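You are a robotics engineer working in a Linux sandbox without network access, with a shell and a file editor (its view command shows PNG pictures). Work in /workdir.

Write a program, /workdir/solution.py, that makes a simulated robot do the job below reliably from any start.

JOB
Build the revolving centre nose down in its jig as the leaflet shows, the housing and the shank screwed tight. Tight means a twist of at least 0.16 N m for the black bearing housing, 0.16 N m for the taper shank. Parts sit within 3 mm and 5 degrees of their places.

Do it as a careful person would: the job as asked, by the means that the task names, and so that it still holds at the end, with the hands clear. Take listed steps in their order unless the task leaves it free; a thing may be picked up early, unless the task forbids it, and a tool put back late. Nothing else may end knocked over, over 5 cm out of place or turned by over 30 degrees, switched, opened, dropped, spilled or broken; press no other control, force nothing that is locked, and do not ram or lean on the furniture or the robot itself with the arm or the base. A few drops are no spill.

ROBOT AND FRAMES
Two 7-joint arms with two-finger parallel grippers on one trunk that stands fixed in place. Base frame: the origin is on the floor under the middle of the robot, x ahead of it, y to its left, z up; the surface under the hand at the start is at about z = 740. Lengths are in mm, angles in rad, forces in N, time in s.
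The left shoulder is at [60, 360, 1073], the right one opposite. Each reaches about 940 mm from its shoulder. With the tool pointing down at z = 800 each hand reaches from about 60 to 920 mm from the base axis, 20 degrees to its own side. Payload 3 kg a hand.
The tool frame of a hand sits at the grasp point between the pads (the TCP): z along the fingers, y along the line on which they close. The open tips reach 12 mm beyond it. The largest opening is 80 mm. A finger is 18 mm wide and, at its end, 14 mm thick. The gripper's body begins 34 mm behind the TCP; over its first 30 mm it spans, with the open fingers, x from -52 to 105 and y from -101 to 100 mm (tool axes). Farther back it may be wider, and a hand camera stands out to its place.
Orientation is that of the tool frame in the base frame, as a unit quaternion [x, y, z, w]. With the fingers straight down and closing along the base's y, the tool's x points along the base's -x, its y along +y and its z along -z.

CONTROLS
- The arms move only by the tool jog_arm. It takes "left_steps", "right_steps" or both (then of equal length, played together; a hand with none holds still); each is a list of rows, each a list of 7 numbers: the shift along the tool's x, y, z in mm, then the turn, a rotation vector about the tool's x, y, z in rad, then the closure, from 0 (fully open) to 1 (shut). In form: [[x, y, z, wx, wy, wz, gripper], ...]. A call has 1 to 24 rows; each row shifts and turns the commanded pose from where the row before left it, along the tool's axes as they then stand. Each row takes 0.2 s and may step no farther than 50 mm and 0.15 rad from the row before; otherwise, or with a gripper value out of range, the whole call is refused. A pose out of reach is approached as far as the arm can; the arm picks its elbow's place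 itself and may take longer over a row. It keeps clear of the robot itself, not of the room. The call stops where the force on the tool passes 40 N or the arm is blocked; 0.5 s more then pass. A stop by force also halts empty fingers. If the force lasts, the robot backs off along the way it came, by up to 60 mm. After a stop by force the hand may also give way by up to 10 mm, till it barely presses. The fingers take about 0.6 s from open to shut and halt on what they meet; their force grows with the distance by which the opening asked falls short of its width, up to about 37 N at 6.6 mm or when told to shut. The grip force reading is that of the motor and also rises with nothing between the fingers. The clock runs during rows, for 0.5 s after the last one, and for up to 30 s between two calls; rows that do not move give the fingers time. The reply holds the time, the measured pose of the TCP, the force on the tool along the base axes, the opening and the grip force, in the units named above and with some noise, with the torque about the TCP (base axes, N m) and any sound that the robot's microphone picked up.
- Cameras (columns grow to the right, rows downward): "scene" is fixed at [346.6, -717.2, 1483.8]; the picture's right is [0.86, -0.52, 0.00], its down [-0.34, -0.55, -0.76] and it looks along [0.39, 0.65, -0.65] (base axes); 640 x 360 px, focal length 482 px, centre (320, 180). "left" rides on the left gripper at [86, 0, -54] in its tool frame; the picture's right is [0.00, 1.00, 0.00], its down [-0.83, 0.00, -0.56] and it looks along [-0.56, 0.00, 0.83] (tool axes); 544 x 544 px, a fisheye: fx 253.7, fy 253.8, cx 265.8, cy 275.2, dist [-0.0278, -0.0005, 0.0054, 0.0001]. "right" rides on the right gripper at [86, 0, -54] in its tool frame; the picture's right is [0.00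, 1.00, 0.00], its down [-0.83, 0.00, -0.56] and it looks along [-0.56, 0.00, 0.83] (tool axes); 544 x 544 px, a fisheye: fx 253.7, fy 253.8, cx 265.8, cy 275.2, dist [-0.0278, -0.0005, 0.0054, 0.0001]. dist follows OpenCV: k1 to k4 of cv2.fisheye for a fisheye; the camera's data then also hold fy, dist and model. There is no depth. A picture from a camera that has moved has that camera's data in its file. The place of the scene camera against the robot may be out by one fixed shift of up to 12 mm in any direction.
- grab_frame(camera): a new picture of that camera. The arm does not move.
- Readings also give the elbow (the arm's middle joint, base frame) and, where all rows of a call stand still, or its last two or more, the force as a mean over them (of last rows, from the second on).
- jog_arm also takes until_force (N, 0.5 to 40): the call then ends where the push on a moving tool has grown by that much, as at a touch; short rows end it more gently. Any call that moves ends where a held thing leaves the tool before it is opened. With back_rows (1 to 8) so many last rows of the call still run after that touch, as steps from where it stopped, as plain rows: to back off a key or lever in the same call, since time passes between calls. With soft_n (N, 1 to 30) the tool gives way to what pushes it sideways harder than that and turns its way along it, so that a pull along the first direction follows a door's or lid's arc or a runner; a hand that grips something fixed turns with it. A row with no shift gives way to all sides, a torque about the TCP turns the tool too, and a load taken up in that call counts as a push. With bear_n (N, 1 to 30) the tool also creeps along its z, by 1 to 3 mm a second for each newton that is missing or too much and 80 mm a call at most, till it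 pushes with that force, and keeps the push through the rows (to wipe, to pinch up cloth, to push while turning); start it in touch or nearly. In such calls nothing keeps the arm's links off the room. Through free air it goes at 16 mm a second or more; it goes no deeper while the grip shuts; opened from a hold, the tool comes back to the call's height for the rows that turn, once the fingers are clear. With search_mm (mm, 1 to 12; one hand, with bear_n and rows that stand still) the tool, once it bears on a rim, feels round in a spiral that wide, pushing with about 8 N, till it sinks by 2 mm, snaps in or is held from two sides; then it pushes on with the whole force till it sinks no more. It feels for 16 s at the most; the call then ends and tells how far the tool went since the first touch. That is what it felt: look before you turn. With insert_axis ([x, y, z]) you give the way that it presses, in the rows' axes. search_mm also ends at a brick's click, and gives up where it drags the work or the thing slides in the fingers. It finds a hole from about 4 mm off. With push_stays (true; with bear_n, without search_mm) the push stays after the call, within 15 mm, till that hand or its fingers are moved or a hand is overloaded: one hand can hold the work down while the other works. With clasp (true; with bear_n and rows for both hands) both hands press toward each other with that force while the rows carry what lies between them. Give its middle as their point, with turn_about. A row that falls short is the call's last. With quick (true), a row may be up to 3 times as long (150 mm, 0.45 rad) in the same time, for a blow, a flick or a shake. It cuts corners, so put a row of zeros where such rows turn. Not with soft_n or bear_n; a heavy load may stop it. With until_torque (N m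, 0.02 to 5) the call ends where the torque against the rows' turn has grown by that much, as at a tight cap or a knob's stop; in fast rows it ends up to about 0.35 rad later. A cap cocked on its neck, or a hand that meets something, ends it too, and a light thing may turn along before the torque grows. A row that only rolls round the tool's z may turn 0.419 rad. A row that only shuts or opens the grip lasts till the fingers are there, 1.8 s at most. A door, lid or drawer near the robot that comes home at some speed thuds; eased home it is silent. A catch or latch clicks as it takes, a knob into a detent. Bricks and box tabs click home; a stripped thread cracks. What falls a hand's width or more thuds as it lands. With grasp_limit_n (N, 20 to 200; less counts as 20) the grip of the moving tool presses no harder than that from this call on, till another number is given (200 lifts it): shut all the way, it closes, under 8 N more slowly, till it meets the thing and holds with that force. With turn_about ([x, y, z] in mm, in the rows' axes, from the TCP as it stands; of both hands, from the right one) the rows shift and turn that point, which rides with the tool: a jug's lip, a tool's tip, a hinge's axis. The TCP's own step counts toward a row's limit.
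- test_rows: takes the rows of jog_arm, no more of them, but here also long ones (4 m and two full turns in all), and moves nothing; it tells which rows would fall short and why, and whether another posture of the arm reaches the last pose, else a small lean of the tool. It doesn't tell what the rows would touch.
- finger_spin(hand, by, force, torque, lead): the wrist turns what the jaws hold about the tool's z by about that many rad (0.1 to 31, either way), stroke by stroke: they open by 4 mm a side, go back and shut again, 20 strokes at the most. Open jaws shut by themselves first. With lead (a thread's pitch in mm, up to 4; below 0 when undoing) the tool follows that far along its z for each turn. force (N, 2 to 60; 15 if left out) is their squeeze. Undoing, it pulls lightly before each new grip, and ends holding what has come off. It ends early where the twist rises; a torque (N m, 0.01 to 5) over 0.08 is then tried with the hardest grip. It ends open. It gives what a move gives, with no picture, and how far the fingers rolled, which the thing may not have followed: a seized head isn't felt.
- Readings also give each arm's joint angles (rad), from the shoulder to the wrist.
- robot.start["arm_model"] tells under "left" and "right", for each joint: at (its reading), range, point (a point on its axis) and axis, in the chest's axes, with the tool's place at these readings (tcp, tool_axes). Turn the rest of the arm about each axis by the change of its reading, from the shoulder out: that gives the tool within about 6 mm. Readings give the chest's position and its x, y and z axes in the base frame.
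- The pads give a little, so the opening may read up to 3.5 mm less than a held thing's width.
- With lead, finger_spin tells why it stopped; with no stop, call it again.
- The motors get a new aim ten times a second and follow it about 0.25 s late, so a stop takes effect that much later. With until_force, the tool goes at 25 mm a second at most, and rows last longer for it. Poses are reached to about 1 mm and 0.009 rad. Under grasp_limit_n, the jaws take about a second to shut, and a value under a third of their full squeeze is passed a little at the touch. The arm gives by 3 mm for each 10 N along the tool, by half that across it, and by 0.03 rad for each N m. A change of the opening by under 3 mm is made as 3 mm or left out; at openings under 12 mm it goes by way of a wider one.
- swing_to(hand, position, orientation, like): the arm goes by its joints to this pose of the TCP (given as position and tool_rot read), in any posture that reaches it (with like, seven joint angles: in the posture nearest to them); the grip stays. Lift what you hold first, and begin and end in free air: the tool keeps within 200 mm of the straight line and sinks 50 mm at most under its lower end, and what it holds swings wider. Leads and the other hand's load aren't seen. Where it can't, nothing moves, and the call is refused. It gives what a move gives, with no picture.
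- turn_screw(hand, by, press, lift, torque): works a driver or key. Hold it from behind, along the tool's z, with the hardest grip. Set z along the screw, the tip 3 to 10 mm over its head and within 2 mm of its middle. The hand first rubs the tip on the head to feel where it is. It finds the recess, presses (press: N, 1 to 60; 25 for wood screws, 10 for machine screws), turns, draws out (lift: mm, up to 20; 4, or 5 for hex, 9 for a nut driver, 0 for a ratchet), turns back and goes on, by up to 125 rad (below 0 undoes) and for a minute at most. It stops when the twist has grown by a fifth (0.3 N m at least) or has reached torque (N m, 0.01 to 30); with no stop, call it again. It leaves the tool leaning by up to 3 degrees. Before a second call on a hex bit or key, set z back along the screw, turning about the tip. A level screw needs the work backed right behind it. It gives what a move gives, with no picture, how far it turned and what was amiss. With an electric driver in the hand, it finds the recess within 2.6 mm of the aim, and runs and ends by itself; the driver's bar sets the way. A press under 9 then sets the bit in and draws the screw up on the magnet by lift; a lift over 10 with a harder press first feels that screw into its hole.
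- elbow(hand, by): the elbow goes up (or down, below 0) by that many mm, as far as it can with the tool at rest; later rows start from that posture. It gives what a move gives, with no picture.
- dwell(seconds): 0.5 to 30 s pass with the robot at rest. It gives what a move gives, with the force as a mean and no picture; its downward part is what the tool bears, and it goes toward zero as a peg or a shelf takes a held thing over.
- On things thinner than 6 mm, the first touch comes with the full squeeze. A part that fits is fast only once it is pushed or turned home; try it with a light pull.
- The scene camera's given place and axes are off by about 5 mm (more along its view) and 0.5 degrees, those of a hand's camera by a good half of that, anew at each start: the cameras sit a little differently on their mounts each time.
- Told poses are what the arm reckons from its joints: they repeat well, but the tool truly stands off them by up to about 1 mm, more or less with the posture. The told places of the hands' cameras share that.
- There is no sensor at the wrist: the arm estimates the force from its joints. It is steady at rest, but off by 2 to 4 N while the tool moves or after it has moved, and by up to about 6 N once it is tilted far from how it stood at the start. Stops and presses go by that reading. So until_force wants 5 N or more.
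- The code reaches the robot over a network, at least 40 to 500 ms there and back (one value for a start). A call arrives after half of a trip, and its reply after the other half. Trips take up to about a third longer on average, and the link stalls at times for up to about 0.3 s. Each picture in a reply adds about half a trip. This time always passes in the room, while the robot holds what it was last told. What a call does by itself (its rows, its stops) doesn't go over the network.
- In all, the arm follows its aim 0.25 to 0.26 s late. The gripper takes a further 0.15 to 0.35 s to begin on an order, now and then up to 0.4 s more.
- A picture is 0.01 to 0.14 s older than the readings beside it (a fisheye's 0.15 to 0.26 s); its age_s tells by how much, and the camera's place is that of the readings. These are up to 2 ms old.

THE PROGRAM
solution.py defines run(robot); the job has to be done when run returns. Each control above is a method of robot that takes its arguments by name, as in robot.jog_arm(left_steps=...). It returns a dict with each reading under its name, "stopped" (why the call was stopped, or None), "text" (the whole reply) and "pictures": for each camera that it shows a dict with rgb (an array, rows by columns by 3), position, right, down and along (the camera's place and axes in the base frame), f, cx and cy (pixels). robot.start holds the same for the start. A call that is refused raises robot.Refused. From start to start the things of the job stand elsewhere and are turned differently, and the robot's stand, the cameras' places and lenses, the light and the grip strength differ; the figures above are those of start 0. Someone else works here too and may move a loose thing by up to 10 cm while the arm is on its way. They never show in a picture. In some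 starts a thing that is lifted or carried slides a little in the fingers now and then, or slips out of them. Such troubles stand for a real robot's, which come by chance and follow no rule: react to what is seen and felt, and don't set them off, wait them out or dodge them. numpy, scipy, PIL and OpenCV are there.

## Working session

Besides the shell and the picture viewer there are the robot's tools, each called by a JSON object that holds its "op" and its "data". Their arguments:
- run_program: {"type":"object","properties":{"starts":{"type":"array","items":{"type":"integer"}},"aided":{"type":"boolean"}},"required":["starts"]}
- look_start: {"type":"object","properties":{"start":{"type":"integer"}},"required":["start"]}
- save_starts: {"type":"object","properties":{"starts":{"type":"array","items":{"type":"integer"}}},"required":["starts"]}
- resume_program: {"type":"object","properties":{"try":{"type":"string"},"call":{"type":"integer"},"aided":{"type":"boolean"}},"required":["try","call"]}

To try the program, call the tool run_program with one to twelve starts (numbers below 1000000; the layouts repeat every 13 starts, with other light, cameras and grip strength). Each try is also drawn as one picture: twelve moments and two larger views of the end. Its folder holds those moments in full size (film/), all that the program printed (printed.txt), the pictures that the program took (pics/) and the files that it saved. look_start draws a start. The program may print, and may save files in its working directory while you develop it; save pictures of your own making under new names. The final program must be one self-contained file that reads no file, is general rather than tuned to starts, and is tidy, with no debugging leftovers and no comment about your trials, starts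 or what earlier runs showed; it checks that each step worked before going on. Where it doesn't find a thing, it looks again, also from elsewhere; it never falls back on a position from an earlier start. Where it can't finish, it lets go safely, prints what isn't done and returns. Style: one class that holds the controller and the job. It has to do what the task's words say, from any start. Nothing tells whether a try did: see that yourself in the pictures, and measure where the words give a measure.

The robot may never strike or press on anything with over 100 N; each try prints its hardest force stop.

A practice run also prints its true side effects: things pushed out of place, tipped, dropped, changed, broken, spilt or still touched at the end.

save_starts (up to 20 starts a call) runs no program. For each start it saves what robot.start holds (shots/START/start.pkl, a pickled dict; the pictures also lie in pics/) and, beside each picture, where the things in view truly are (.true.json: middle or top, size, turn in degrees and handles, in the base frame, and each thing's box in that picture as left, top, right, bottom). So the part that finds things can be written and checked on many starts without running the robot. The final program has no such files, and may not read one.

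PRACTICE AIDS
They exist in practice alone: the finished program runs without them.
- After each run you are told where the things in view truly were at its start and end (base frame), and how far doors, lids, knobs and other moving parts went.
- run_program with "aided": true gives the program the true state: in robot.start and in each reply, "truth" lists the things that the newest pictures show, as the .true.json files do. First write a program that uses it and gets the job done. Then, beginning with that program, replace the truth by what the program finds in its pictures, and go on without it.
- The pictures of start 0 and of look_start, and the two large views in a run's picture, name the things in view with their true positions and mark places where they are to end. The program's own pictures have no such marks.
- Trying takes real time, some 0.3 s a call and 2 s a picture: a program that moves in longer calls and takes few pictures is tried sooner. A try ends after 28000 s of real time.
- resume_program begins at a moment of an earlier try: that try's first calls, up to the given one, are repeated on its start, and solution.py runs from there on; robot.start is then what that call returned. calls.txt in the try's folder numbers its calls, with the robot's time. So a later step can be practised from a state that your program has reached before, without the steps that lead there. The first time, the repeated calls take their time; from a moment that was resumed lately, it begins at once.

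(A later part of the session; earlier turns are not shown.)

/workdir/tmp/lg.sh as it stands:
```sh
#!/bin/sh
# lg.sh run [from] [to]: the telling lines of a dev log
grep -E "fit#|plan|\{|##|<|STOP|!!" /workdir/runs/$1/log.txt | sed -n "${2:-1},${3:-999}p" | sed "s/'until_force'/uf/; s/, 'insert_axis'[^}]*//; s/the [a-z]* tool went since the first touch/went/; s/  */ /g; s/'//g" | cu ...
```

```bash
cd /workdir && ls && wc -l src/* && cat dev.sh build.sh && tmp/lg.sh 012_start7 | head -150
```

```text
__pycache__
build.sh
dev.sh
pics
runs
shots
solution.py
src
start0
tmp
  112 src/00_head.py
  113 src/10_geom.py
  123 src/20_cam.py
  166 src/30_find.py
  175 src/40_move.py
  169 src/50_plan.py
  263 src/60_job.py
   86 src/dev.py
 1207 total
#!/bin/sh
# dev.sh [stop_at] [resume state file] [script file]: development build (with logging) -> solution.py
cd /workdir; cat src/[0-9]*.py src/dev.py > solution.py
echo "STOP_AT=${1:-99}" >> solution.py
if [ -n "$2" ]; then echo "RESUME='/workdir/$2'" >> solution.py; else echo "RESUME=None" >> solution.py; fi
[ -n "$3" ] && cat $3 >> solution.py
python3 -m py_compile solution.py
#!/bin/sh
cd /workdir; cat src/[0-9]*.py > ${1:-solution.py}
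## state267 done=9
 fit#0 shank [ 854.07 -574.24 751.2 ] d [1.13 2.83 0. ] tilt 88.6 score 0.42 true [854.0, -574.0, 751.0] tilt 91 yaw -10.0
 fit#1 shank [ 853.69 -574.16 751.55] d [-0.38 0.09 0.35] tilt 88.6 score 0.45 true [854.0, -574.0, 751.0] tilt 91 yaw -10.0
 plan 0.6s right 14>14 w22 cost 1.4 final False
 274 R 9 {uf: 8} t736 [858.6, -574.9, 755.5] 14d F [0.3, 0.2, 1.0] gap 31.0 0.0 
 <expect [ 629.69 -300.71 770.22]
 fit#2 shank [ 629.73 -300.7 771.04] d [0.04 0.01 0.81] tilt 89.2 score 0.56 true [630.0, -301.0, 769.0] tilt 91 yaw -172.0
 fit#3 shank [ 630.86 -300.59 771.02] d [1.35 0.15 3.41] tilt 88.4 score 0.57 true [630.0, -301.0, 769.0] tilt 91 yaw -172.0
 281 R 5 {uf: 7} t752 [625.4, -300.1, 755.4] 13d F [1.6, 1.0, -0.6] gap 21.5 38.0 STOP row 5: TOUCH 
## state283 done=9
 fit#4 block [ 759.56 -456.04 766.01] d [0.3 1.64 0.01] tilt 0.0 score 0.67 
 fit#5 shank [ 628.03 -302.96 751.2 ] d [-1.97 -2.96 0. ] tilt 88.6 score 0.42 true [630.0, -303.0, 751.0] tilt 91 yaw -89.0
 fit#6 shank [ 628.02 -302.79 751.23] d [-0.01 0.17 0.03] tilt 88.6 score 0.41 true [630.0, -303.0, 751.0] tilt 91 yaw -89.0
 plan 0.4s right 46>45 w22 cost 3.5 final False
 296 R 9 {uf: 8} t784 [620.4, -303.3, 757.0] 46d F [-1.0, -0.9, 1.5] gap 31.4 0.1 
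 <expect [ 760.64 -495.48 815.39]
 fit#7 shank [ 759.36 -495.49 814.3 ] d [-1.28 -0.01 -1.09] tilt 0.5 score 0.53 true [761.0, -496.0, 813.0] tilt 0 yaw 166.0
 fit#8 shank [ 758.47 -495.49 814.46] d [-3.63 -0.03 -2.27] tilt 2.2 score 0.54 true [761.0, -496.0, 813.0] tilt 0 yaw 166.0
 303 R 6 {uf: 7} t800 [753.6, -494.9, 798.0] 45d F [1.1, -1.2, 1.3] gap 21.3 37.9 STOP row 6: TOUCH 
## state305 done=9
 fit#9 shank [ 759.65 -494.38 788.51] d [0.11 0.66 0. ] tilt 0.0 score 0.50 true [760.0, -495.0, 789.0] tilt 0 yaw 165.0
 fit#10 shank [ 759.59 -494.42 788.64] d [-0.06 -0.03 0.13] tilt 0.0 score 0.50 true [760.0, -495.0, 789.0] tilt 0 yaw 165.0
 plan 0.5s right 0>0 w21 cost 0.5 final True
 312 R 10 {uf: 8} t816 [759.7, -493.8, 819.3] 0d F [1.9, 0.7, 1.4] gap 31.2 0.0 
 <expect [ 768.86 -159.9 920.08]
 fit#11 shank [ 768.69 -160.2 920.21] d [-0.17 -0.3 0.13] tilt 0.2 score 0.27 true [770.0, -160.0, 920.0] tilt 1 yaw -163.0
 fit#12 shank [ 769.12 -159.42 919.59] d [-4.74 -8.58 -2.74] tilt 0.8 score 0.27 true [770.0, -160.0, 920.0] tilt 1 yaw -163.0
 fit#13 work [ 770.14 -160.81 800.5 ] d [0.3 0.38 0. ] tilt 0.0 score 0.20 
 318 R 6 {uf: 7} t827 [769.7, -161.2, 930.3] 0d F [0.1, 1.8, -2.2] gap 20.3 37.8 STOP row 5: TOUCH 
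 319 R finger_spin {by: 31, force: 20, torque: 0.45, lead: 1.5} t889 [769.7, -161.0, 926.9] 0d F [1.9, 0.3, 0.6] gap 32.5 0.0 fingers rolled: 17.802 / strokes: 7
 320 R finger_spin {by: 31, force: 20, torque: 0.45, lead: 1.5} t936 [769.6, -160.0, 925.3] 0d F [1.5, 0.4, -1.0] gap 33.2 0.1 STOP it turns too hard, or the strokes slip
 322 R 11 {until_torque: 0.45} t940 [769.6, -160.0, 925.3] 0d F [1.5, -0.3, -0.4] gap 20.1 38.1 STOP row 4: the torque grew by the amount asked 
 326 R 9 {uf: 30} t948 [770.5, -161.1, 948.3] 0d F [-0.4, -1.0, 3.8] gap 0.0 28.2 STOP row 9: TOUCH 
 < press 0.2999999999999545
```

```bash
cd /workdir && cat src/00_head.py src/10_geom.py src/20_cam.py
```

```text
"""Builds the revolving centre nose down in its jig, as the leaflet shows."""

from copy import copy
from itertools import islice, product, takewhile
from types import SimpleNamespace

import cv2
import numpy as np
from numpy.linalg import inv, norm
from scipy.ndimage import median_filter
from scipy.spatial.transform import Rotation

BENCH = 740.0
X, Y, Z = np.eye(3)
DOWN = np.diag([-1.0, 1.0, -1.0])
HANDS = ("right", "left")
OPEN = 80.0
SQUARE = 999.0
SIGHT_STEPS = np.r_[0.6, 1.2, np.arange(2, 30, 2.0), np.arange(30, 110, 4.0)]
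MAP_STEP = 2.0
MAP = np.stack(np.meshgrid(np.arange(540, 1080, MAP_STEP), np.arange(-820, 620, MAP_STEP), BENCH + 10,
                           indexing="ij"), -1)[:, :, 0]

# A shape is a list of solids round its z axis. "wall" and "bore" are (height, radius) profiles, "marks" are
# visible circles, "flats" cut the solid to these half widths (a wall of radius SQUARE makes it a box).
SHAPES = {
    "pads": [dict(wall=[(-4.8, SQUARE), (10.2, SQUARE)], flats=(8.6, 4.65), at=(-0.4, y)) for y in (-44.85, 44.85)],
    "leaflet": [dict(wall=[(0, SQUARE), (292, SQUARE)], flats=(2, 215))],
    "jig": [dict(wall=[(0, SQUARE), (6.5, SQUARE)], flats=(40, 61.5)),
            dict(wall=[(6.5, 36.6), (35.7, 36.6)], bore=[(35.7, 13.4)]),
            *[dict(wall=[(35.7, SQUARE), (40.7, SQUARE)], flats=(3.7, 14.8), at=(x, 0)) for x in (-29.3, 29.3)],
            *[dict(wall=[(6.5, 4.9), (11, 4.9)], at=(0, y)) for y in (-52, 52)]],
    "block": [dict(wall=[(0, SQUARE), (52, SQUARE)], flats=(26, 26), at=(0, 39), bore=[(52, 13.5)]),
              dict(wall=[(0, SQUARE), (16, SQUARE)], flats=(26, 39), at=(0, -26)),
              dict(wall=[(15.9, 6.5), (16, 6.5)], at=(0, -39))],
    "rack": [dict(wall=[(0, SQUARE), (8, SQUARE)], flats=(22, 100)),
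             *[dict(wall=[(8, 10), (20, 10), (20, 7.3), (22, 7.3)], at=(0, y)) for y in (-70, 0, 70)]],
    "nose ring": [dict(wall=[(0, 29), (14, 29), (14, 20), (22, 20)], flats=(25, 30), bore=[(0, 13.3), (22, 13.3)])],
    "spindle": [dict(wall=[(0, 0), (22.3, 12.9), (48, 12.9), (48, 15.7), (52, 15.7), (52, 7.2), (98, 7.2)])],
    "large bearing": [dict(wall=[(0, 17.5), (11, 17.5)], bore=[(0, 7.8), (11, 7.8)], marks=[(11, 10.3), (11, 14.9)])],
    "spacer": [dict(wall=[(0, 11.5), (10, 11.5)], bore=[(0, 7.8), (10, 7.8)])],
    "washer": [dict(wall=[(0, 13.7), (3.5, 13.7)], bore=[(0, 7.7), (3.5, 7.7)])],
    "cage": [dict(wall=[(0, 14), (4.5, 14)], bore=[(0, 7.8), (4.5, 7.8)])],
    "small bearing": [dict(wall=[(0, 14), (9, 14)], bore=[(0, 7.8), (9, 7.8)], marks=[(9, 10), (9, 12)])],
    "housing": [dict(wall=[(0, 25), (31, 25), (35, 19), (71, 19)], bore=[(0, 21), (58, 14.5), (58, 5.5), (71, 5.5)])],
    "shank": [dict(wall=[(0, 4.9), (10, 4.9), (10, 11.6), (85, 9.3)])],
}
TONES = {"jig": "green", "block": "warm", "rack": "warm", "nose ring": "warm", "spindle": "steel",
         "large bearing": "red", "spacer": "warm", "washer": "black", "cage": "warm", "small bearing": "steel",
         "housing": "black", "shank": "steel", "work": "warm"}
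# The ways in which a thing can rest: tilt of its axis (degrees) and height of its middle over the bench.
RESTS = {"jig": [(0, 20.35)], "block": [(0, 26)], "rack": [(0, 11)],
         "nose ring": [(0, 11)], "spindle": [(84, 16)], "large bearing": [(0, 5.5)],
         "spacer": [(0, 5)], "washer": [(0, 1.8)], "cage": [(0, 2.3)], "small bearing": [(0, 4.5)],
         "housing": [(96.8, 23.8), (0, 35.5), (180, 35.5)], "shank": [(91.4, 11.2)]}
RACK_RESTS = {"washer": [(0, 9.8), (0, 21.8)], "cage": [(0, 10.3), (0, 22.3), (29, 16.7)]}
# How freely a fit may shift (mm) and turn (rad) a pose.
ANY_WAY = np.diag([2, 2, 0.1, 0.05, 0.05, 0.05])
UPRIGHT, ON_BENCH = ANY_WAY[[0, 1, 2, 5]], ANY_WAY[[0, 1, 5]]
LEAST_LIKENESS = {**dict.fromkeys(SHAPES, 0.3), "spindle": 0.16, "shank": 0.22, "cage": 0.25}
# Overview pictures: how far ahead and how high the hands go, and to which places across the bench.
SURVEYS = ((720, 240, ((-520, -300, -80), (320, 100))), (770, 200, ((-600, -420, -240, -90), (430, 250, 90))),
           (660, 220, ((-560, -380, -190), (380, 190, 0))))
BENCH_FRONT, BENCH_HALF_WIDTH = 548.0, 595.0
# Where the fingers may take a part: height on its axis, width there, how unwelcome that grip is and, if it
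# doesn't fit all round, the turns (degrees) at which it does.
GRIPS = {"nose ring": [(11, 50, 0, 90), (19, 40, 0.6), (7, 58, 0.5, 0, 10, 20, 160, 170)],
         "spindle": [(68, 14.5, 0), (84, 14.5, 0.4), (34, 26, 0.2)],
         "large bearing": [(5.5, 35, 0), (10, 35, 0.5)], "spacer": [(5, 23, 0), (9, 23, 0.5)],
         "washer": [(1.8, 28, 0)], "cage": [(2.3, 28, 0)], "small bearing": [(4.5, 28, 0), (8, 28, 0.5)],
         "housing": [(48, 40, 0), (59, 40, 0.2), (19, 50, 0.3)], "shank": [(48, 22, 0), (70, 21, 0.3), (24, 23, 0.4)]}
FIXTURES = ("jig", "block", "rack")
ORDER = ("nose ring", "spindle", "large bearing", "spacer", "washer", "cage", "washer", "small bearing",
         "housing", "shank")
SEATS = (36, 10, 62, 73, 83, 87, 92, 96, 50, 111)
# Pitch (mm) and tightening torque (N m), the latter well over what is asked since the wrist feels it only roughly.
THREADS = {"housing": (1.5, 0.6), "shank": (1.5, 0.45)}
# How far above its seat a part may be let go, and the opening with which the fingertips meet its top.
SAFE_HEIGHTS = {"nose ring": 2.8, "spindle": 15, "housing": 7, "shank": 7}
PRESS_GAPS = {"nose ring": 26, "spindle": 0, "shank": 0}
SHANK_HOLE = (0, -39, 6)
FINGER_ROOM = 9.0
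WRIST_ROOM = 70.0
HOVER = 45.0
APPROACH = 16.0
FINGERTIP = 12.0
STIFFNESS = 1.7
EASY_STANDING, EASY_LYING = 2.9, 5.0


class CentreBuilder:
    """Finds the parts with the hand cameras and assembles them."""

    def __init__(self, robot):
        self.robot = robot
        self.state = dict(robot.start)
        self.mount, self.told_mount = {}, {}
        self.things = []
        self.done = self.surveys = self.troubles = 0
        self.tight = set()
        self.closure = dict.fromkeys(HANDS, 0.0)
        self.held = dict.fromkeys(HANDS)
        self.arms = {hand: self.measure_arm(hand) for hand in HANDS}
        self.shapes = dict(SHAPES)
        self.skins = {kind: self.skin(kind) for kind in SHAPES}

    def length(self, kind):
        return max(solid["wall"][-1][0] for solid in self.shapes[kind])

    def middle(self, kind, pose):
        return self.apply(pose, Z * self.length(kind) / 2)

    # ------------------------------------------------------------------ geometry

    @staticmethod
    def frame(position=(0, 0, 0), axes=np.eye(3)):
        pose = np.eye(4)
        pose[:3, :3], pose[:3, 3] = axes, position
        return pose

    @staticmethod
    def turn(vector):
        return cv2.Rodrigues(np.array(vector, float))[0]

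    @staticmethod
    def apply(pose, points):
        return np.asarray(points, float) @ pose[:3, :3].T + pose[:3, 3]

    @staticmethod
    def unapply(pose, points):
        return (np.asarray(points, float) - pose[:3, 3]) @ pose[:3, :3]

    def moved(self, pose, shift=(0, 0, 0), turn=(0, 0, 0), about=None):
        """The pose turned about a point (its origin by default) and shifted, in base axes."""
        about = pose[:3, 3] if about is None else about
        spin = self.turn(turn)
        return self.frame(about + spin @ (pose[:3, 3] - about) + shift, spin @ pose[:3, :3])

    @staticmethod
    def inside(shape, points, margin=0.2):
        """Which points (in the shape's own frame) lie within its material."""
        found = np.zeros(points.shape[:-1], bool)
        for solid in shape:
            heights, radii = np.transpose(solid["wall"])
            near = (points[..., 2] > heights[0] + margin) & (points[..., 2] < heights[-1] - margin)
            x, y, h = (points[near] - (*solid.get("at", (0, 0)), 0)).T
            r = np.sqrt(x * x + y * y)
            hit = r < np.minimum(np.interp(h - margin, heights, radii), np.interp(h + margin, heights, radii)) - margin
            if "bore" in solid:
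                hit &= r > np.interp(h, *np.transpose(solid["bore"])) + margin
            if "flats" in solid:
                hit &= (abs(x) < solid["flats"][0] - margin) & (abs(y) < solid["flats"][1] - margin)
            found[near] |= hit
        return found

    @staticmethod
    def creases(solid, eye, step):
        """Points and directions on the rims, corners and outlines of one solid."""
        at = np.array((*solid.get("at", (0, 0)), 0.0))
        eye, wall, points, ways = eye - at, solid["wall"], [], []

        def line(a, b):
            a, b = np.array(a, float), np.array(b, float)
            n = int(norm(b - a) / step + 0.5)
            points.append(a + np.outer((np.arange(n) + 0.5) / max(n, 1), b - a))
            ways.append(np.tile((b - a) / norm(b - a), (n, 1)))

        for h, r in [*wall, *solid.get("bore", ()), *solid.get("marks", ())]:
            if 1 < r < SQUARE:
                angle = np.linspace(0, 2 * np.pi, int(2 * np.pi * r / step), endpoint=False)
                points.append(np.stack([r * np.cos(angle), r * np.sin(angle), h + 0 * angle], 1))
                ways.append(np.stack([-np.sin(angle), np.cos(angle), 0 * angle], 1))
        for (h0, r0), (h1, r1) in zip(wall, wall[1:]):
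            cosine = (r0 + (r1 - r0) / max(h1 - h0, 1e-6) * (eye[2] - h0)) / (norm(eye[:2]) + 1e-6)
            if abs(cosine) < 1 and r0 < SQUARE:
                for angle in np.arctan2(eye[1], eye[0]) + np.arccos(cosine) * np.array([-1, 1]):
                    line((r0 * np.cos(angle), r0 * np.sin(angle), h0), (r1 * np.cos(angle), r1 * np.sin(angle), h1))
        flats = np.array(solid.get("flats", (SQUARE, SQUARE)))
        if "flats" in solid:
            corners = flats * [(1, 1), (-1, 1), (-1, -1), (1, -1)]
            for a, b in zip(corners, np.roll(corners, 1, 0)):
                line((*a, wall[0][0]), (*a, wall[-1][0]))
                for h in (wall[0][0], wall[-1][0]):
                    line((*a, h), (*b, h))
        points, ways = np.vstack(points), np.vstack(ways)
        keep = (abs(points[:, :2]) < flats + 0.01).all(1)
        keep &= norm(points[:, :2], axis=1) < max(r for _, r in wall) + 0.01
        return points[keep] + at, ways[keep]

    def hidden(self, shape, points, eye):
        """Which points the shape hides from the eye (all in the shape's own frame)."""
        sight = eye - points
        sight /= norm(sight, axis=1)[:, None]
        return self.inside(shape, points[:, None] + SIGHT_STEPS[:, None] * sight[:, None]).any(1)

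    def outline(self, kind, pose, eye, step):
        """Points and directions (base frame) on the edges that a thing shows to the eye."""
        eye = self.unapply(pose, eye)
        points, ways = map(np.vstack, zip(*(self.creases(solid, eye, step) for solid in self.shapes[kind])))
        seen = ~self.hidden(self.shapes[kind], points, eye)
        return self.apply(pose, points[seen]), ways[seen] @ pose[:3, :3].T

    def skin(self, kind, step=4.0):
        """Points spread over a shape's surface, in its own frame."""
        points = []
        for solid in self.shapes[kind]:
            wall, flats = np.array(solid["wall"], float), np.array(solid.get("flats", (SQUARE, SQUARE)), float)
            at = (*solid.get("at", (0, 0)), 0)
            if wall[0, 1] == SQUARE:
                pitch = max(step * 1.5, flats.max() / 12)
                spans = [(-flats[0], flats[0]), (-flats[1], flats[1]), wall[:, 0]]
                block = np.stack(np.meshgrid(*[np.linspace(a, b, int((b - a) / pitch) + 2) for a, b in spans]), -1)
                shell = np.ones(block.shape[:3], bool)
                shell[1:-1, 1:-1, :-1] = False
                points.append(block[shell] + at)
                continue
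            bore = solid.get("bore", [(0, 0)])
            profile = np.vstack([(wall[0, 0], bore[0][1]), wall, (wall[-1, 0], bore[-1][1])])
            for a, b in zip(profile, profile[1:]):
                for h, r in np.linspace(a, b, int(norm(b - a) / step) + 1, endpoint=False):
                    angle = np.linspace(0, 2 * np.pi, int(2 * np.pi * r / step) + 1, endpoint=False)
                    ring = np.clip(r * np.stack([np.cos(angle), np.sin(angle)], 1), -flats, flats)
                    points.append(np.column_stack([ring, h + 0 * angle]) + at)
        return np.vstack(points)

    # ------------------------------------------------------------------ pictures

    def make_view(self, hand, picture):
        """A hand camera's picture with its colour gradients and the tool pose that it was taken from."""
        axes = Rotation.from_matrix(np.transpose([picture[k] for k in ("right", "down", "along")])).as_matrix()
        told = self.frame(picture["position"], axes)
        if hand not in self.mount:
            self.told_mount[hand] = self.mount[hand] = inv(self.tool(hand)) @ told
        rgb = cv2.GaussianBlur(np.asarray(picture["rgb"], np.float32), (0, 0), 0.7)
        red, green, blue = cv2.split(np.log(rgb + 25))
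        tint = cv2.GaussianBlur(cv2.merge([red - green, (red + green) / 2 - blue]), (0, 0), 0.7)
        colour = np.dstack([(red + green + blue) / 3, 2 * tint])
        dx, dy = cv2.Sobel(colour, -1, 1, 0, scale=1 / 8), cv2.Sobel(colour, -1, 0, 1, scale=1 / 8)
        xx, yy, xy = (dx * dx).sum(2), (dy * dy).sum(2), (dx * dy).sum(2)
        grain = 3 * np.median((xx + yy)[150:350, 150:400]) + 0.012 ** 2
        view = SimpleNamespace(
            hand=hand, tool=told @ inv(self.told_mount[hand]), gap=self.gap(hand), lens=picture,
            dx=dx, dy=dy, grain=grain, edges=cv2.merge([xx - yy, 2 * xy]) / (xx + yy + grain)[..., None])
        bench = MAP[10:190:5, ::5]
        near = self.in_sight(view, bench) & (norm(bench - view.tool[:3, 3], axis=-1) < view.tool[2, 3] - BENCH + 160)
        view.colour = colour - np.median(self.sample(colour, self.project(view, bench))[near] if near.any()
                                         else colour[150:350, 150:400].reshape(-1, 3), 0)
        return view

    def camera(self, view):
        return view.tool @ self.mount[view.hand]

    def project(self, view, points):
        x, y, z = np.moveaxis(self.unapply(self.camera(view), points), -1, 0)
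        lens, r = view.lens, np.sqrt(x * x + y * y) + 1e-9
        angle = np.arctan2(r, z)
        scale = angle * np.polyval([*lens["dist"][::-1], 1], angle * angle) / r
        return np.stack([lens["f"] * scale * x + lens["cx"], lens["fy"] * scale * y + lens["cy"]], -1) - 0.5

    @staticmethod
    def sample(image, pixels, how=cv2.INTER_LINEAR):
        return cv2.remap(image, pixels.astype(np.float32), None, how)

    def in_sight(self, view, points):
        """Which points lie within the picture and are not hidden by the camera's own hand."""
        lens = view.lens
        seen = norm(self.project(view, points) - (lens["cx"], lens["cy"]), axis=-1) < lens["f"]
        eye = self.mount[view.hand][:3, 3]
        per_step = 1 / (self.unapply(view.tool, points) - eye + 1e-9)
        for low, high in self.hand_boxes(view.gap)[:5]:
            a, b = (low - eye) * per_step, (high - eye) * per_step
            enter, leave = np.minimum(a, b).max(-1), np.maximum(a, b).min(-1)
            seen &= (enter > leave) | (enter > 0.99)
        return seen

    def edges_in(self, view, kind, pose, spacing=2.5, blockers=()):
        """A thing's visible edge points with their pixels and their normals in the picture."""
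        eye = self.camera(view)[:3, 3]
        points, ways = self.outline(kind, pose, eye, spacing * norm(self.middle(kind, pose) - eye) / view.lens["f"])
        seen = self.in_sight(view, points) | (kind == "pads")
        for other, place in blockers:
            seen &= ~self.hidden(self.shapes[other], self.unapply(place, points), self.unapply(place, eye))
        points, ways = points[seen], ways[seen]
        pixels = self.project(view, points)
        along = self.project(view, points + 0.05 * ways) - pixels
        along /= norm(along, axis=1)[:, None] + 1e-12
        return points, pixels, along[:, ::-1] * (1, -1)

    def pixel_rates(self, view, points):
        """How the points' pixels move for each millimetre along the base axes."""
        return (self.project(view, points[:, None] + 0.5 * np.eye(3))
                - self.project(view, points[:, None] - 0.5 * np.eye(3)))

    def agreement(self, views, kind, pose, shifts=np.zeros((1, 3)), spacing=2.5, blockers=()):
        """For each shift of the pose, how well the pictures' edges follow the thing's (0: chance, 1: fully)."""
        total, count = np.zeros(len(shifts)), 0
        for view in views:
            points, pixels, normal = self.edges_in(view, kind, pose, spacing, blockers)
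            if len(points):
                found = self.sample(view.edges, pixels + np.tensordot(shifts, self.pixel_rates(view, points), (1, 1)))
                wanted = np.stack([normal[:, 0] ** 2 - normal[:, 1] ** 2, 2 * normal[:, 0] * normal[:, 1]], 1)
                total += found.reshape(len(shifts), -1) @ wanted.ravel()
                count += len(points)
        return total / (count + 5)

    def misfit(self, view, kind, pose, reach, blockers=()):
        """Match a thing's edges to the picture's within reach pixels: points, rates, offsets and weights."""
        points, pixels, normal = self.edges_in(view, kind, pose, blockers=blockers)
        if not len(points):
            return points, points, np.zeros(0), np.zeros(0)
        steps = np.arange(-2 * reach - 1, 2 * reach + 1.1, 0.5)
        line = pixels[:, None] + steps[:, None] * normal[:, None]
        dx, dy = self.sample(view.dx, line, cv2.INTER_CUBIC), self.sample(view.dy, line, cv2.INTER_CUBIC)
        nx, ny = normal[:, :1, None], normal[:, 1:, None]
        across, along = ((dx * nx + dy * ny) ** 2).sum(2), ((dy * nx - dx * ny) ** 2).sum(2)
        before, here, after = across[:, :-2], across[:, 1:-1], across[:, 2:]
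        merit = (here / (here + 8 * along[:, 1:-1] + 2 * view.grain) * (here > before) * (here >= after)
                 * np.exp(-0.5 * (steps[1:-1] / reach) ** 2))
        best = np.arange(len(points)), merit.argmax(1)
        bend = np.minimum(before[best] - 2 * here[best] + after[best], -1e-12)
        offsets = steps[1:-1][best[1]] + np.clip(0.25 * (before[best] - after[best]) / bend, -0.5, 0.5)
        return points, np.einsum("nij,nj->ni", self.pixel_rates(view, points), normal), offsets, merit[best]

    def refine(self, views, kind, pose, freedom, blockers=(), reaches=(3, 2, 1.4, 1, 1)):
        """Move a pose till its edges lie on the pictures'. Rows of freedom are shifts and turns about its middle."""
        for reach in reaches:
            points, rates, offsets, weights = map(np.concatenate, zip(
                *(self.misfit(view, kind, pose, reach, blockers) for view in views)))
            middle = self.middle(kind, pose)
            slopes = np.hstack([rates, np.cross(points - middle, rates)]) @ freedom.T * weights[:, None]
            step = np.linalg.solve(slopes.T @ slopes + np.eye(len(freedom)), slopes.T @ (offsets * weights)) @ freedom
            pose = self.moved(pose, step[:3], step[3:], middle)
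        return pose

    @staticmethod
    def grid(axes, reach, step):
        """Shifts on a grid along the given axes."""
        ticks = np.arange(-np.ceil(reach / step), np.ceil(reach / step) + 1) * step
        return np.stack(np.meshgrid(*[ticks] * len(axes)), -1).reshape(-1, len(axes)) @ np.array(axes)

    def calibrate(self, views):
        """Correct a camera's mount by where it sees its own open finger pads."""
        views = [SimpleNamespace(**{**vars(view), "tool": np.eye(4)}) for view in views]
        shifts = self.grid([X, Y, Z], 9, 0.75)
        pads = self.frame(shifts[self.agreement(views[:2], "pads", np.eye(4), shifts, spacing=4).argmax()])
        pads = self.refine(views, "pads", pads, np.diag([3, 3, 3, 3e-4, 3e-4, 3e-4]))
        self.mount[views[0].hand] = inv(pads) @ self.mount[views[0].hand]
```

```bash
cd /workdir && cat src/30_find.py
```

```text
    # ------------------------------------------------------------------ finding things

    @staticmethod
    def tone(colour, name):
        """How much colours (relative to the bench's) look like a material, from 0 to 1."""
        light, red, yellow = np.moveaxis(colour, -1, 0)
        grey = np.clip(-(red + yellow) / 0.25 - 0.3, 0, 1)
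        reddish = np.clip((red - yellow / 2) / 0.15 - 0.3, 0, 1)
        if name == "red":
            return reddish
        if name == "warm":
            return np.clip((red + yellow) / 0.25 - 0.3, 0, 1) * (1 - reddish)
        if name == "green":
            return grey * np.clip((yellow / 2 - red) / 0.1 - 0.3, 0, 1)
        if name == "black":
            return grey * np.clip(-light / 0.4, 0, 1)
        return grey

    def bench_map(self, views):
        """The bench's colours from above, blended from the nearest views."""
        total, weights = 0, 1e-7
        for view in views:
            weight = self.in_sight(view, MAP) * (300 / norm(MAP - self.camera(view)[:3, 3], axis=-1)) ** 12
            total = total + weight[..., None] * self.sample(view.colour, self.project(view, MAP))
            weights = weights + weight
        return (total / weights[..., None]).astype(np.float32)

    def find_leaflet(self, colours):
        """The leaflet's pose from the front edge of the wide pale patch at the back, if there is one."""
        pale = ((self.tone(colours, "steel") > 0.4) & (colours[..., 0] > -0.1) & (MAP[..., 0] > 850)).astype(np.uint8)
        _, labels, boxes, _ = cv2.connectedComponentsWithStats(pale)
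        wide = [i for i, box in enumerate(boxes) if i and box[2] * MAP_STEP > 300]
        if not wide:
            return None
        patch = labels == max(wide, key=lambda i: boxes[i][2])
        columns = np.flatnonzero(patch.any(0))
        front = MAP[patch.argmax(0)[columns], columns]
        lines = []
        for yaw in np.radians(np.arange(-45, 45, 0.5)):
            depth = front @ (np.cos(yaw), np.sin(yaw), 0)
            level = abs(depth[:, None] - depth) < 4
            lines.append((level.sum(1).max(), yaw, level[level.sum(1).argmax()]))
        _, yaw, on_edge = max(lines, key=lambda line: line[0])
        foot = front[on_edge][[0, -1]].mean(0) + (8, 0, -10)
        return self.frame(foot, self.turn(Z * yaw) @ self.turn(Y * np.radians(24)))

    def rest_pose(self, kind, spot, rest, yaw):
        axes = self.turn(Z * yaw) @ self.turn(Y * np.radians(rest[0]))
        return self.frame((*spot[:2], BENCH + rest[1]) - axes[:, 2] * self.length(kind) / 2, axes)

    def over_rack(self, point, margin):
        rack = self.thing("rack")
        return bool(rack) and (abs(self.unapply(rack.pose, point)[:2]) - SHAPES["rack"][0]["flats"]).max() < margin

    def rest_poses(self, kind, spot):
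        """A thing's poses with its middle over a spot, for all the turns that look different."""
        poses = []
        for rest in RESTS[kind] + (RACK_RESTS.get(kind, []) if self.over_rack(spot, 15) else []):
            if rest[0] % 180 or kind == "block":
                yaws = np.arange(0, 360, 7.5 if self.length(kind) > 30 else 20)
            else:
                yaws = np.arange(-90, 90, 5) if "flats" in SHAPES[kind][0] else [0]
            poses += [self.rest_pose(kind, spot, rest, yaw) for yaw in np.radians(yaws)]
        return poses

    def likeness(self, views, kind, pose, blockers=()):
        """How well the pictures' edges and colours bear out a thing at a pose."""
        points, tones = self.apply(pose, self.skins[kind] * (0.9, 0.9, 1)), [np.zeros(1)]
        for view in views:
            seen = self.in_sight(view, points)
            if seen.any():
                tones.append(self.tone(self.sample(view.colour, self.project(view, points[None, seen]))[0], TONES[kind]))
        edges = self.agreement(views, kind, pose, blockers=blockers)[0]
        return edges * min(1, 0.3 + 1.4 * np.concatenate(tones).mean())

    def search(self, views, kind, poses, shifts, freedom=ON_BENCH, blockers=(), tries=2):
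        """The best of these poses under these shifts, refined, and its likeness."""
        scores = np.array([self.agreement(views, kind, pose, shifts, 3.5, blockers) for pose in poses])
        found = []
        for i in np.argsort(-scores.max(1))[:tries]:
            pose = self.moved(poses[i], shifts[scores[i].argmax()])
            pose = self.refine(views, kind, pose, freedom, blockers, reaches=(1.5, 1.2, 1, 1))
            found.append((pose, self.likeness(views, kind, pose, blockers)))
        return max(found, key=lambda pair: pair[1])

    def best_views(self, views, point, count):
        seeing = [view for view in views if self.in_sight(view, point)]
        return sorted(seeing, key=lambda view: norm(self.camera(view)[:3, 3] - point))[:count]

    def spots(self, kind, colours, free):
        """Places on the map whose colour suggests this kind of thing."""
        size = np.ptp(self.skins[kind], axis=0).max()
        contrast = norm(cv2.GaussianBlur(colours, (0, 0), 1) - cv2.GaussianBlur(colours, (0, 0), 6), axis=-1)
        heat = np.clip(cv2.GaussianBlur(contrast, (0, 0), 3) / 0.05 - 0.7, 0, 1) * free
        heat = cv2.GaussianBlur(heat * (0.2 + 0.8 * self.tone(colours, TONES[kind])), (0, 0), size / 4 / MAP_STEP)
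        floor = 0.12 if kind not in FIXTURES else 0.6 * heat.max()
        for _ in range(8):
            peak = np.unravel_index(heat.argmax(), heat.shape)
            if heat[peak] <= floor:
                return
            yield MAP[peak]
            heat[norm(MAP - MAP[peak], axis=-1) < max(20, size / 2)] = 0

    def footprint(self, thing, margin):
        """The cells of the map that lie under a thing."""
        cells = (self.apply(thing.pose, self.skins[thing.kind]) - MAP[0, 0])[:, 1::-1] / MAP_STEP
        mask, hull = np.zeros(MAP.shape[:2], np.uint8), cv2.convexHull(np.round(cells).astype(np.int32))
        cv2.fillConvexPoly(mask, hull, 1)
        return cv2.polylines(mask, [hull], True, 1, int(2 * margin / MAP_STEP) + 1) > 0

    def clash(self, one, other):
        """Whether two findings claim the same room."""
        if "rack" in (one.kind, other.kind) and {one.kind, other.kind} & set(RACK_RESTS):
            return False
        a, b = self.footprint(one, 0), self.footprint(other, 0)
        return (a & b).sum() > 0.3 * min(a.sum(), b.sum())

    def find(self, views, colours, free, kinds):
        """Look for these things on the free part of the map; the most convincing findings get their room first."""
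        findings, kinds = [], list(kinds)
        for kind in set(kinds):
            spots = [(spot, 18) for spot in self.spots(kind, colours, free)]
            if kind in RACK_RESTS and self.thing("rack"):
                spots += [(self.apply(self.thing("rack").pose, (0, y, 10)), 14) for y in range(-92, 93, 23)]
            for spot, reach in spots:
                seeing = self.best_views(views, spot, 3 if self.length(kind) < 20 else 2)
                if seeing:
                    shifts = self.grid([X, Y], *((40, 3) if kind in FIXTURES else (reach, 1.5)))
                    pose, score = self.search(seeing, kind, self.rest_poses(kind, spot), shifts)
                    findings.append(SimpleNamespace(kind=kind, pose=pose, score=score, loose=kind not in FIXTURES,
                                                    measured=False))
        for finding in sorted(findings, key=lambda found: -found.score):
            if (finding.kind in kinds and finding.score > LEAST_LIKENESS[finding.kind]
                    and not any(self.clash(finding, thing) for thing in self.things)):
                kinds.remove(finding.kind)
                self.things.append(finding)
                free &= ~self.footprint(finding, 6)

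    def thing(self, kind):
        return next((thing for thing in self.things if thing.kind == kind), None)

    def forget(self, thing):
        self.things = [other for other in self.things if other is not thing]

    def take_stock(self, views, wanted):
        """Find the fixtures (once) and all the wanted loose parts in overview pictures."""
        colours = self.bench_map(views)
        self.things = [thing for thing in self.things if not thing.loose]
        pose = None if self.thing("leaflet") else self.find_leaflet(colours)
        if pose is not None:
            self.things.append(SimpleNamespace(kind="leaflet", pose=pose, loose=False))
        colours -= cv2.resize(median_filter(colours[2::5, 2::5], (21, 21, 1)), colours.shape[1::-1])
        free = MAP[..., 0] > BENCH_FRONT
        for thing in self.things:
            free &= ~self.footprint(thing, 10)
            if thing.kind == "leaflet":
                depth, side, _ = np.moveaxis(self.unapply(thing.pose, MAP), -1, 0)
                free &= (depth < 0) | (abs(side) > 215 + depth / 2)
        self.find(views, colours, free, ["jig"] * (not self.thing("jig")))
        if self.thing("jig"):
            free &= abs(MAP[..., 1] - self.thing("jig").pose[1, 3]) < BENCH_HALF_WIDTH
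        self.find(views, colours, free, [kind for kind in FIXTURES if not self.thing(kind)])
        for group in (("housing", "nose ring", "large bearing"), ("spindle", "shank"),
                      ("washer", "small bearing", "spacer", "cage")):
            self.find(views, colours, free, [kind for kind in wanted if kind in group])
```

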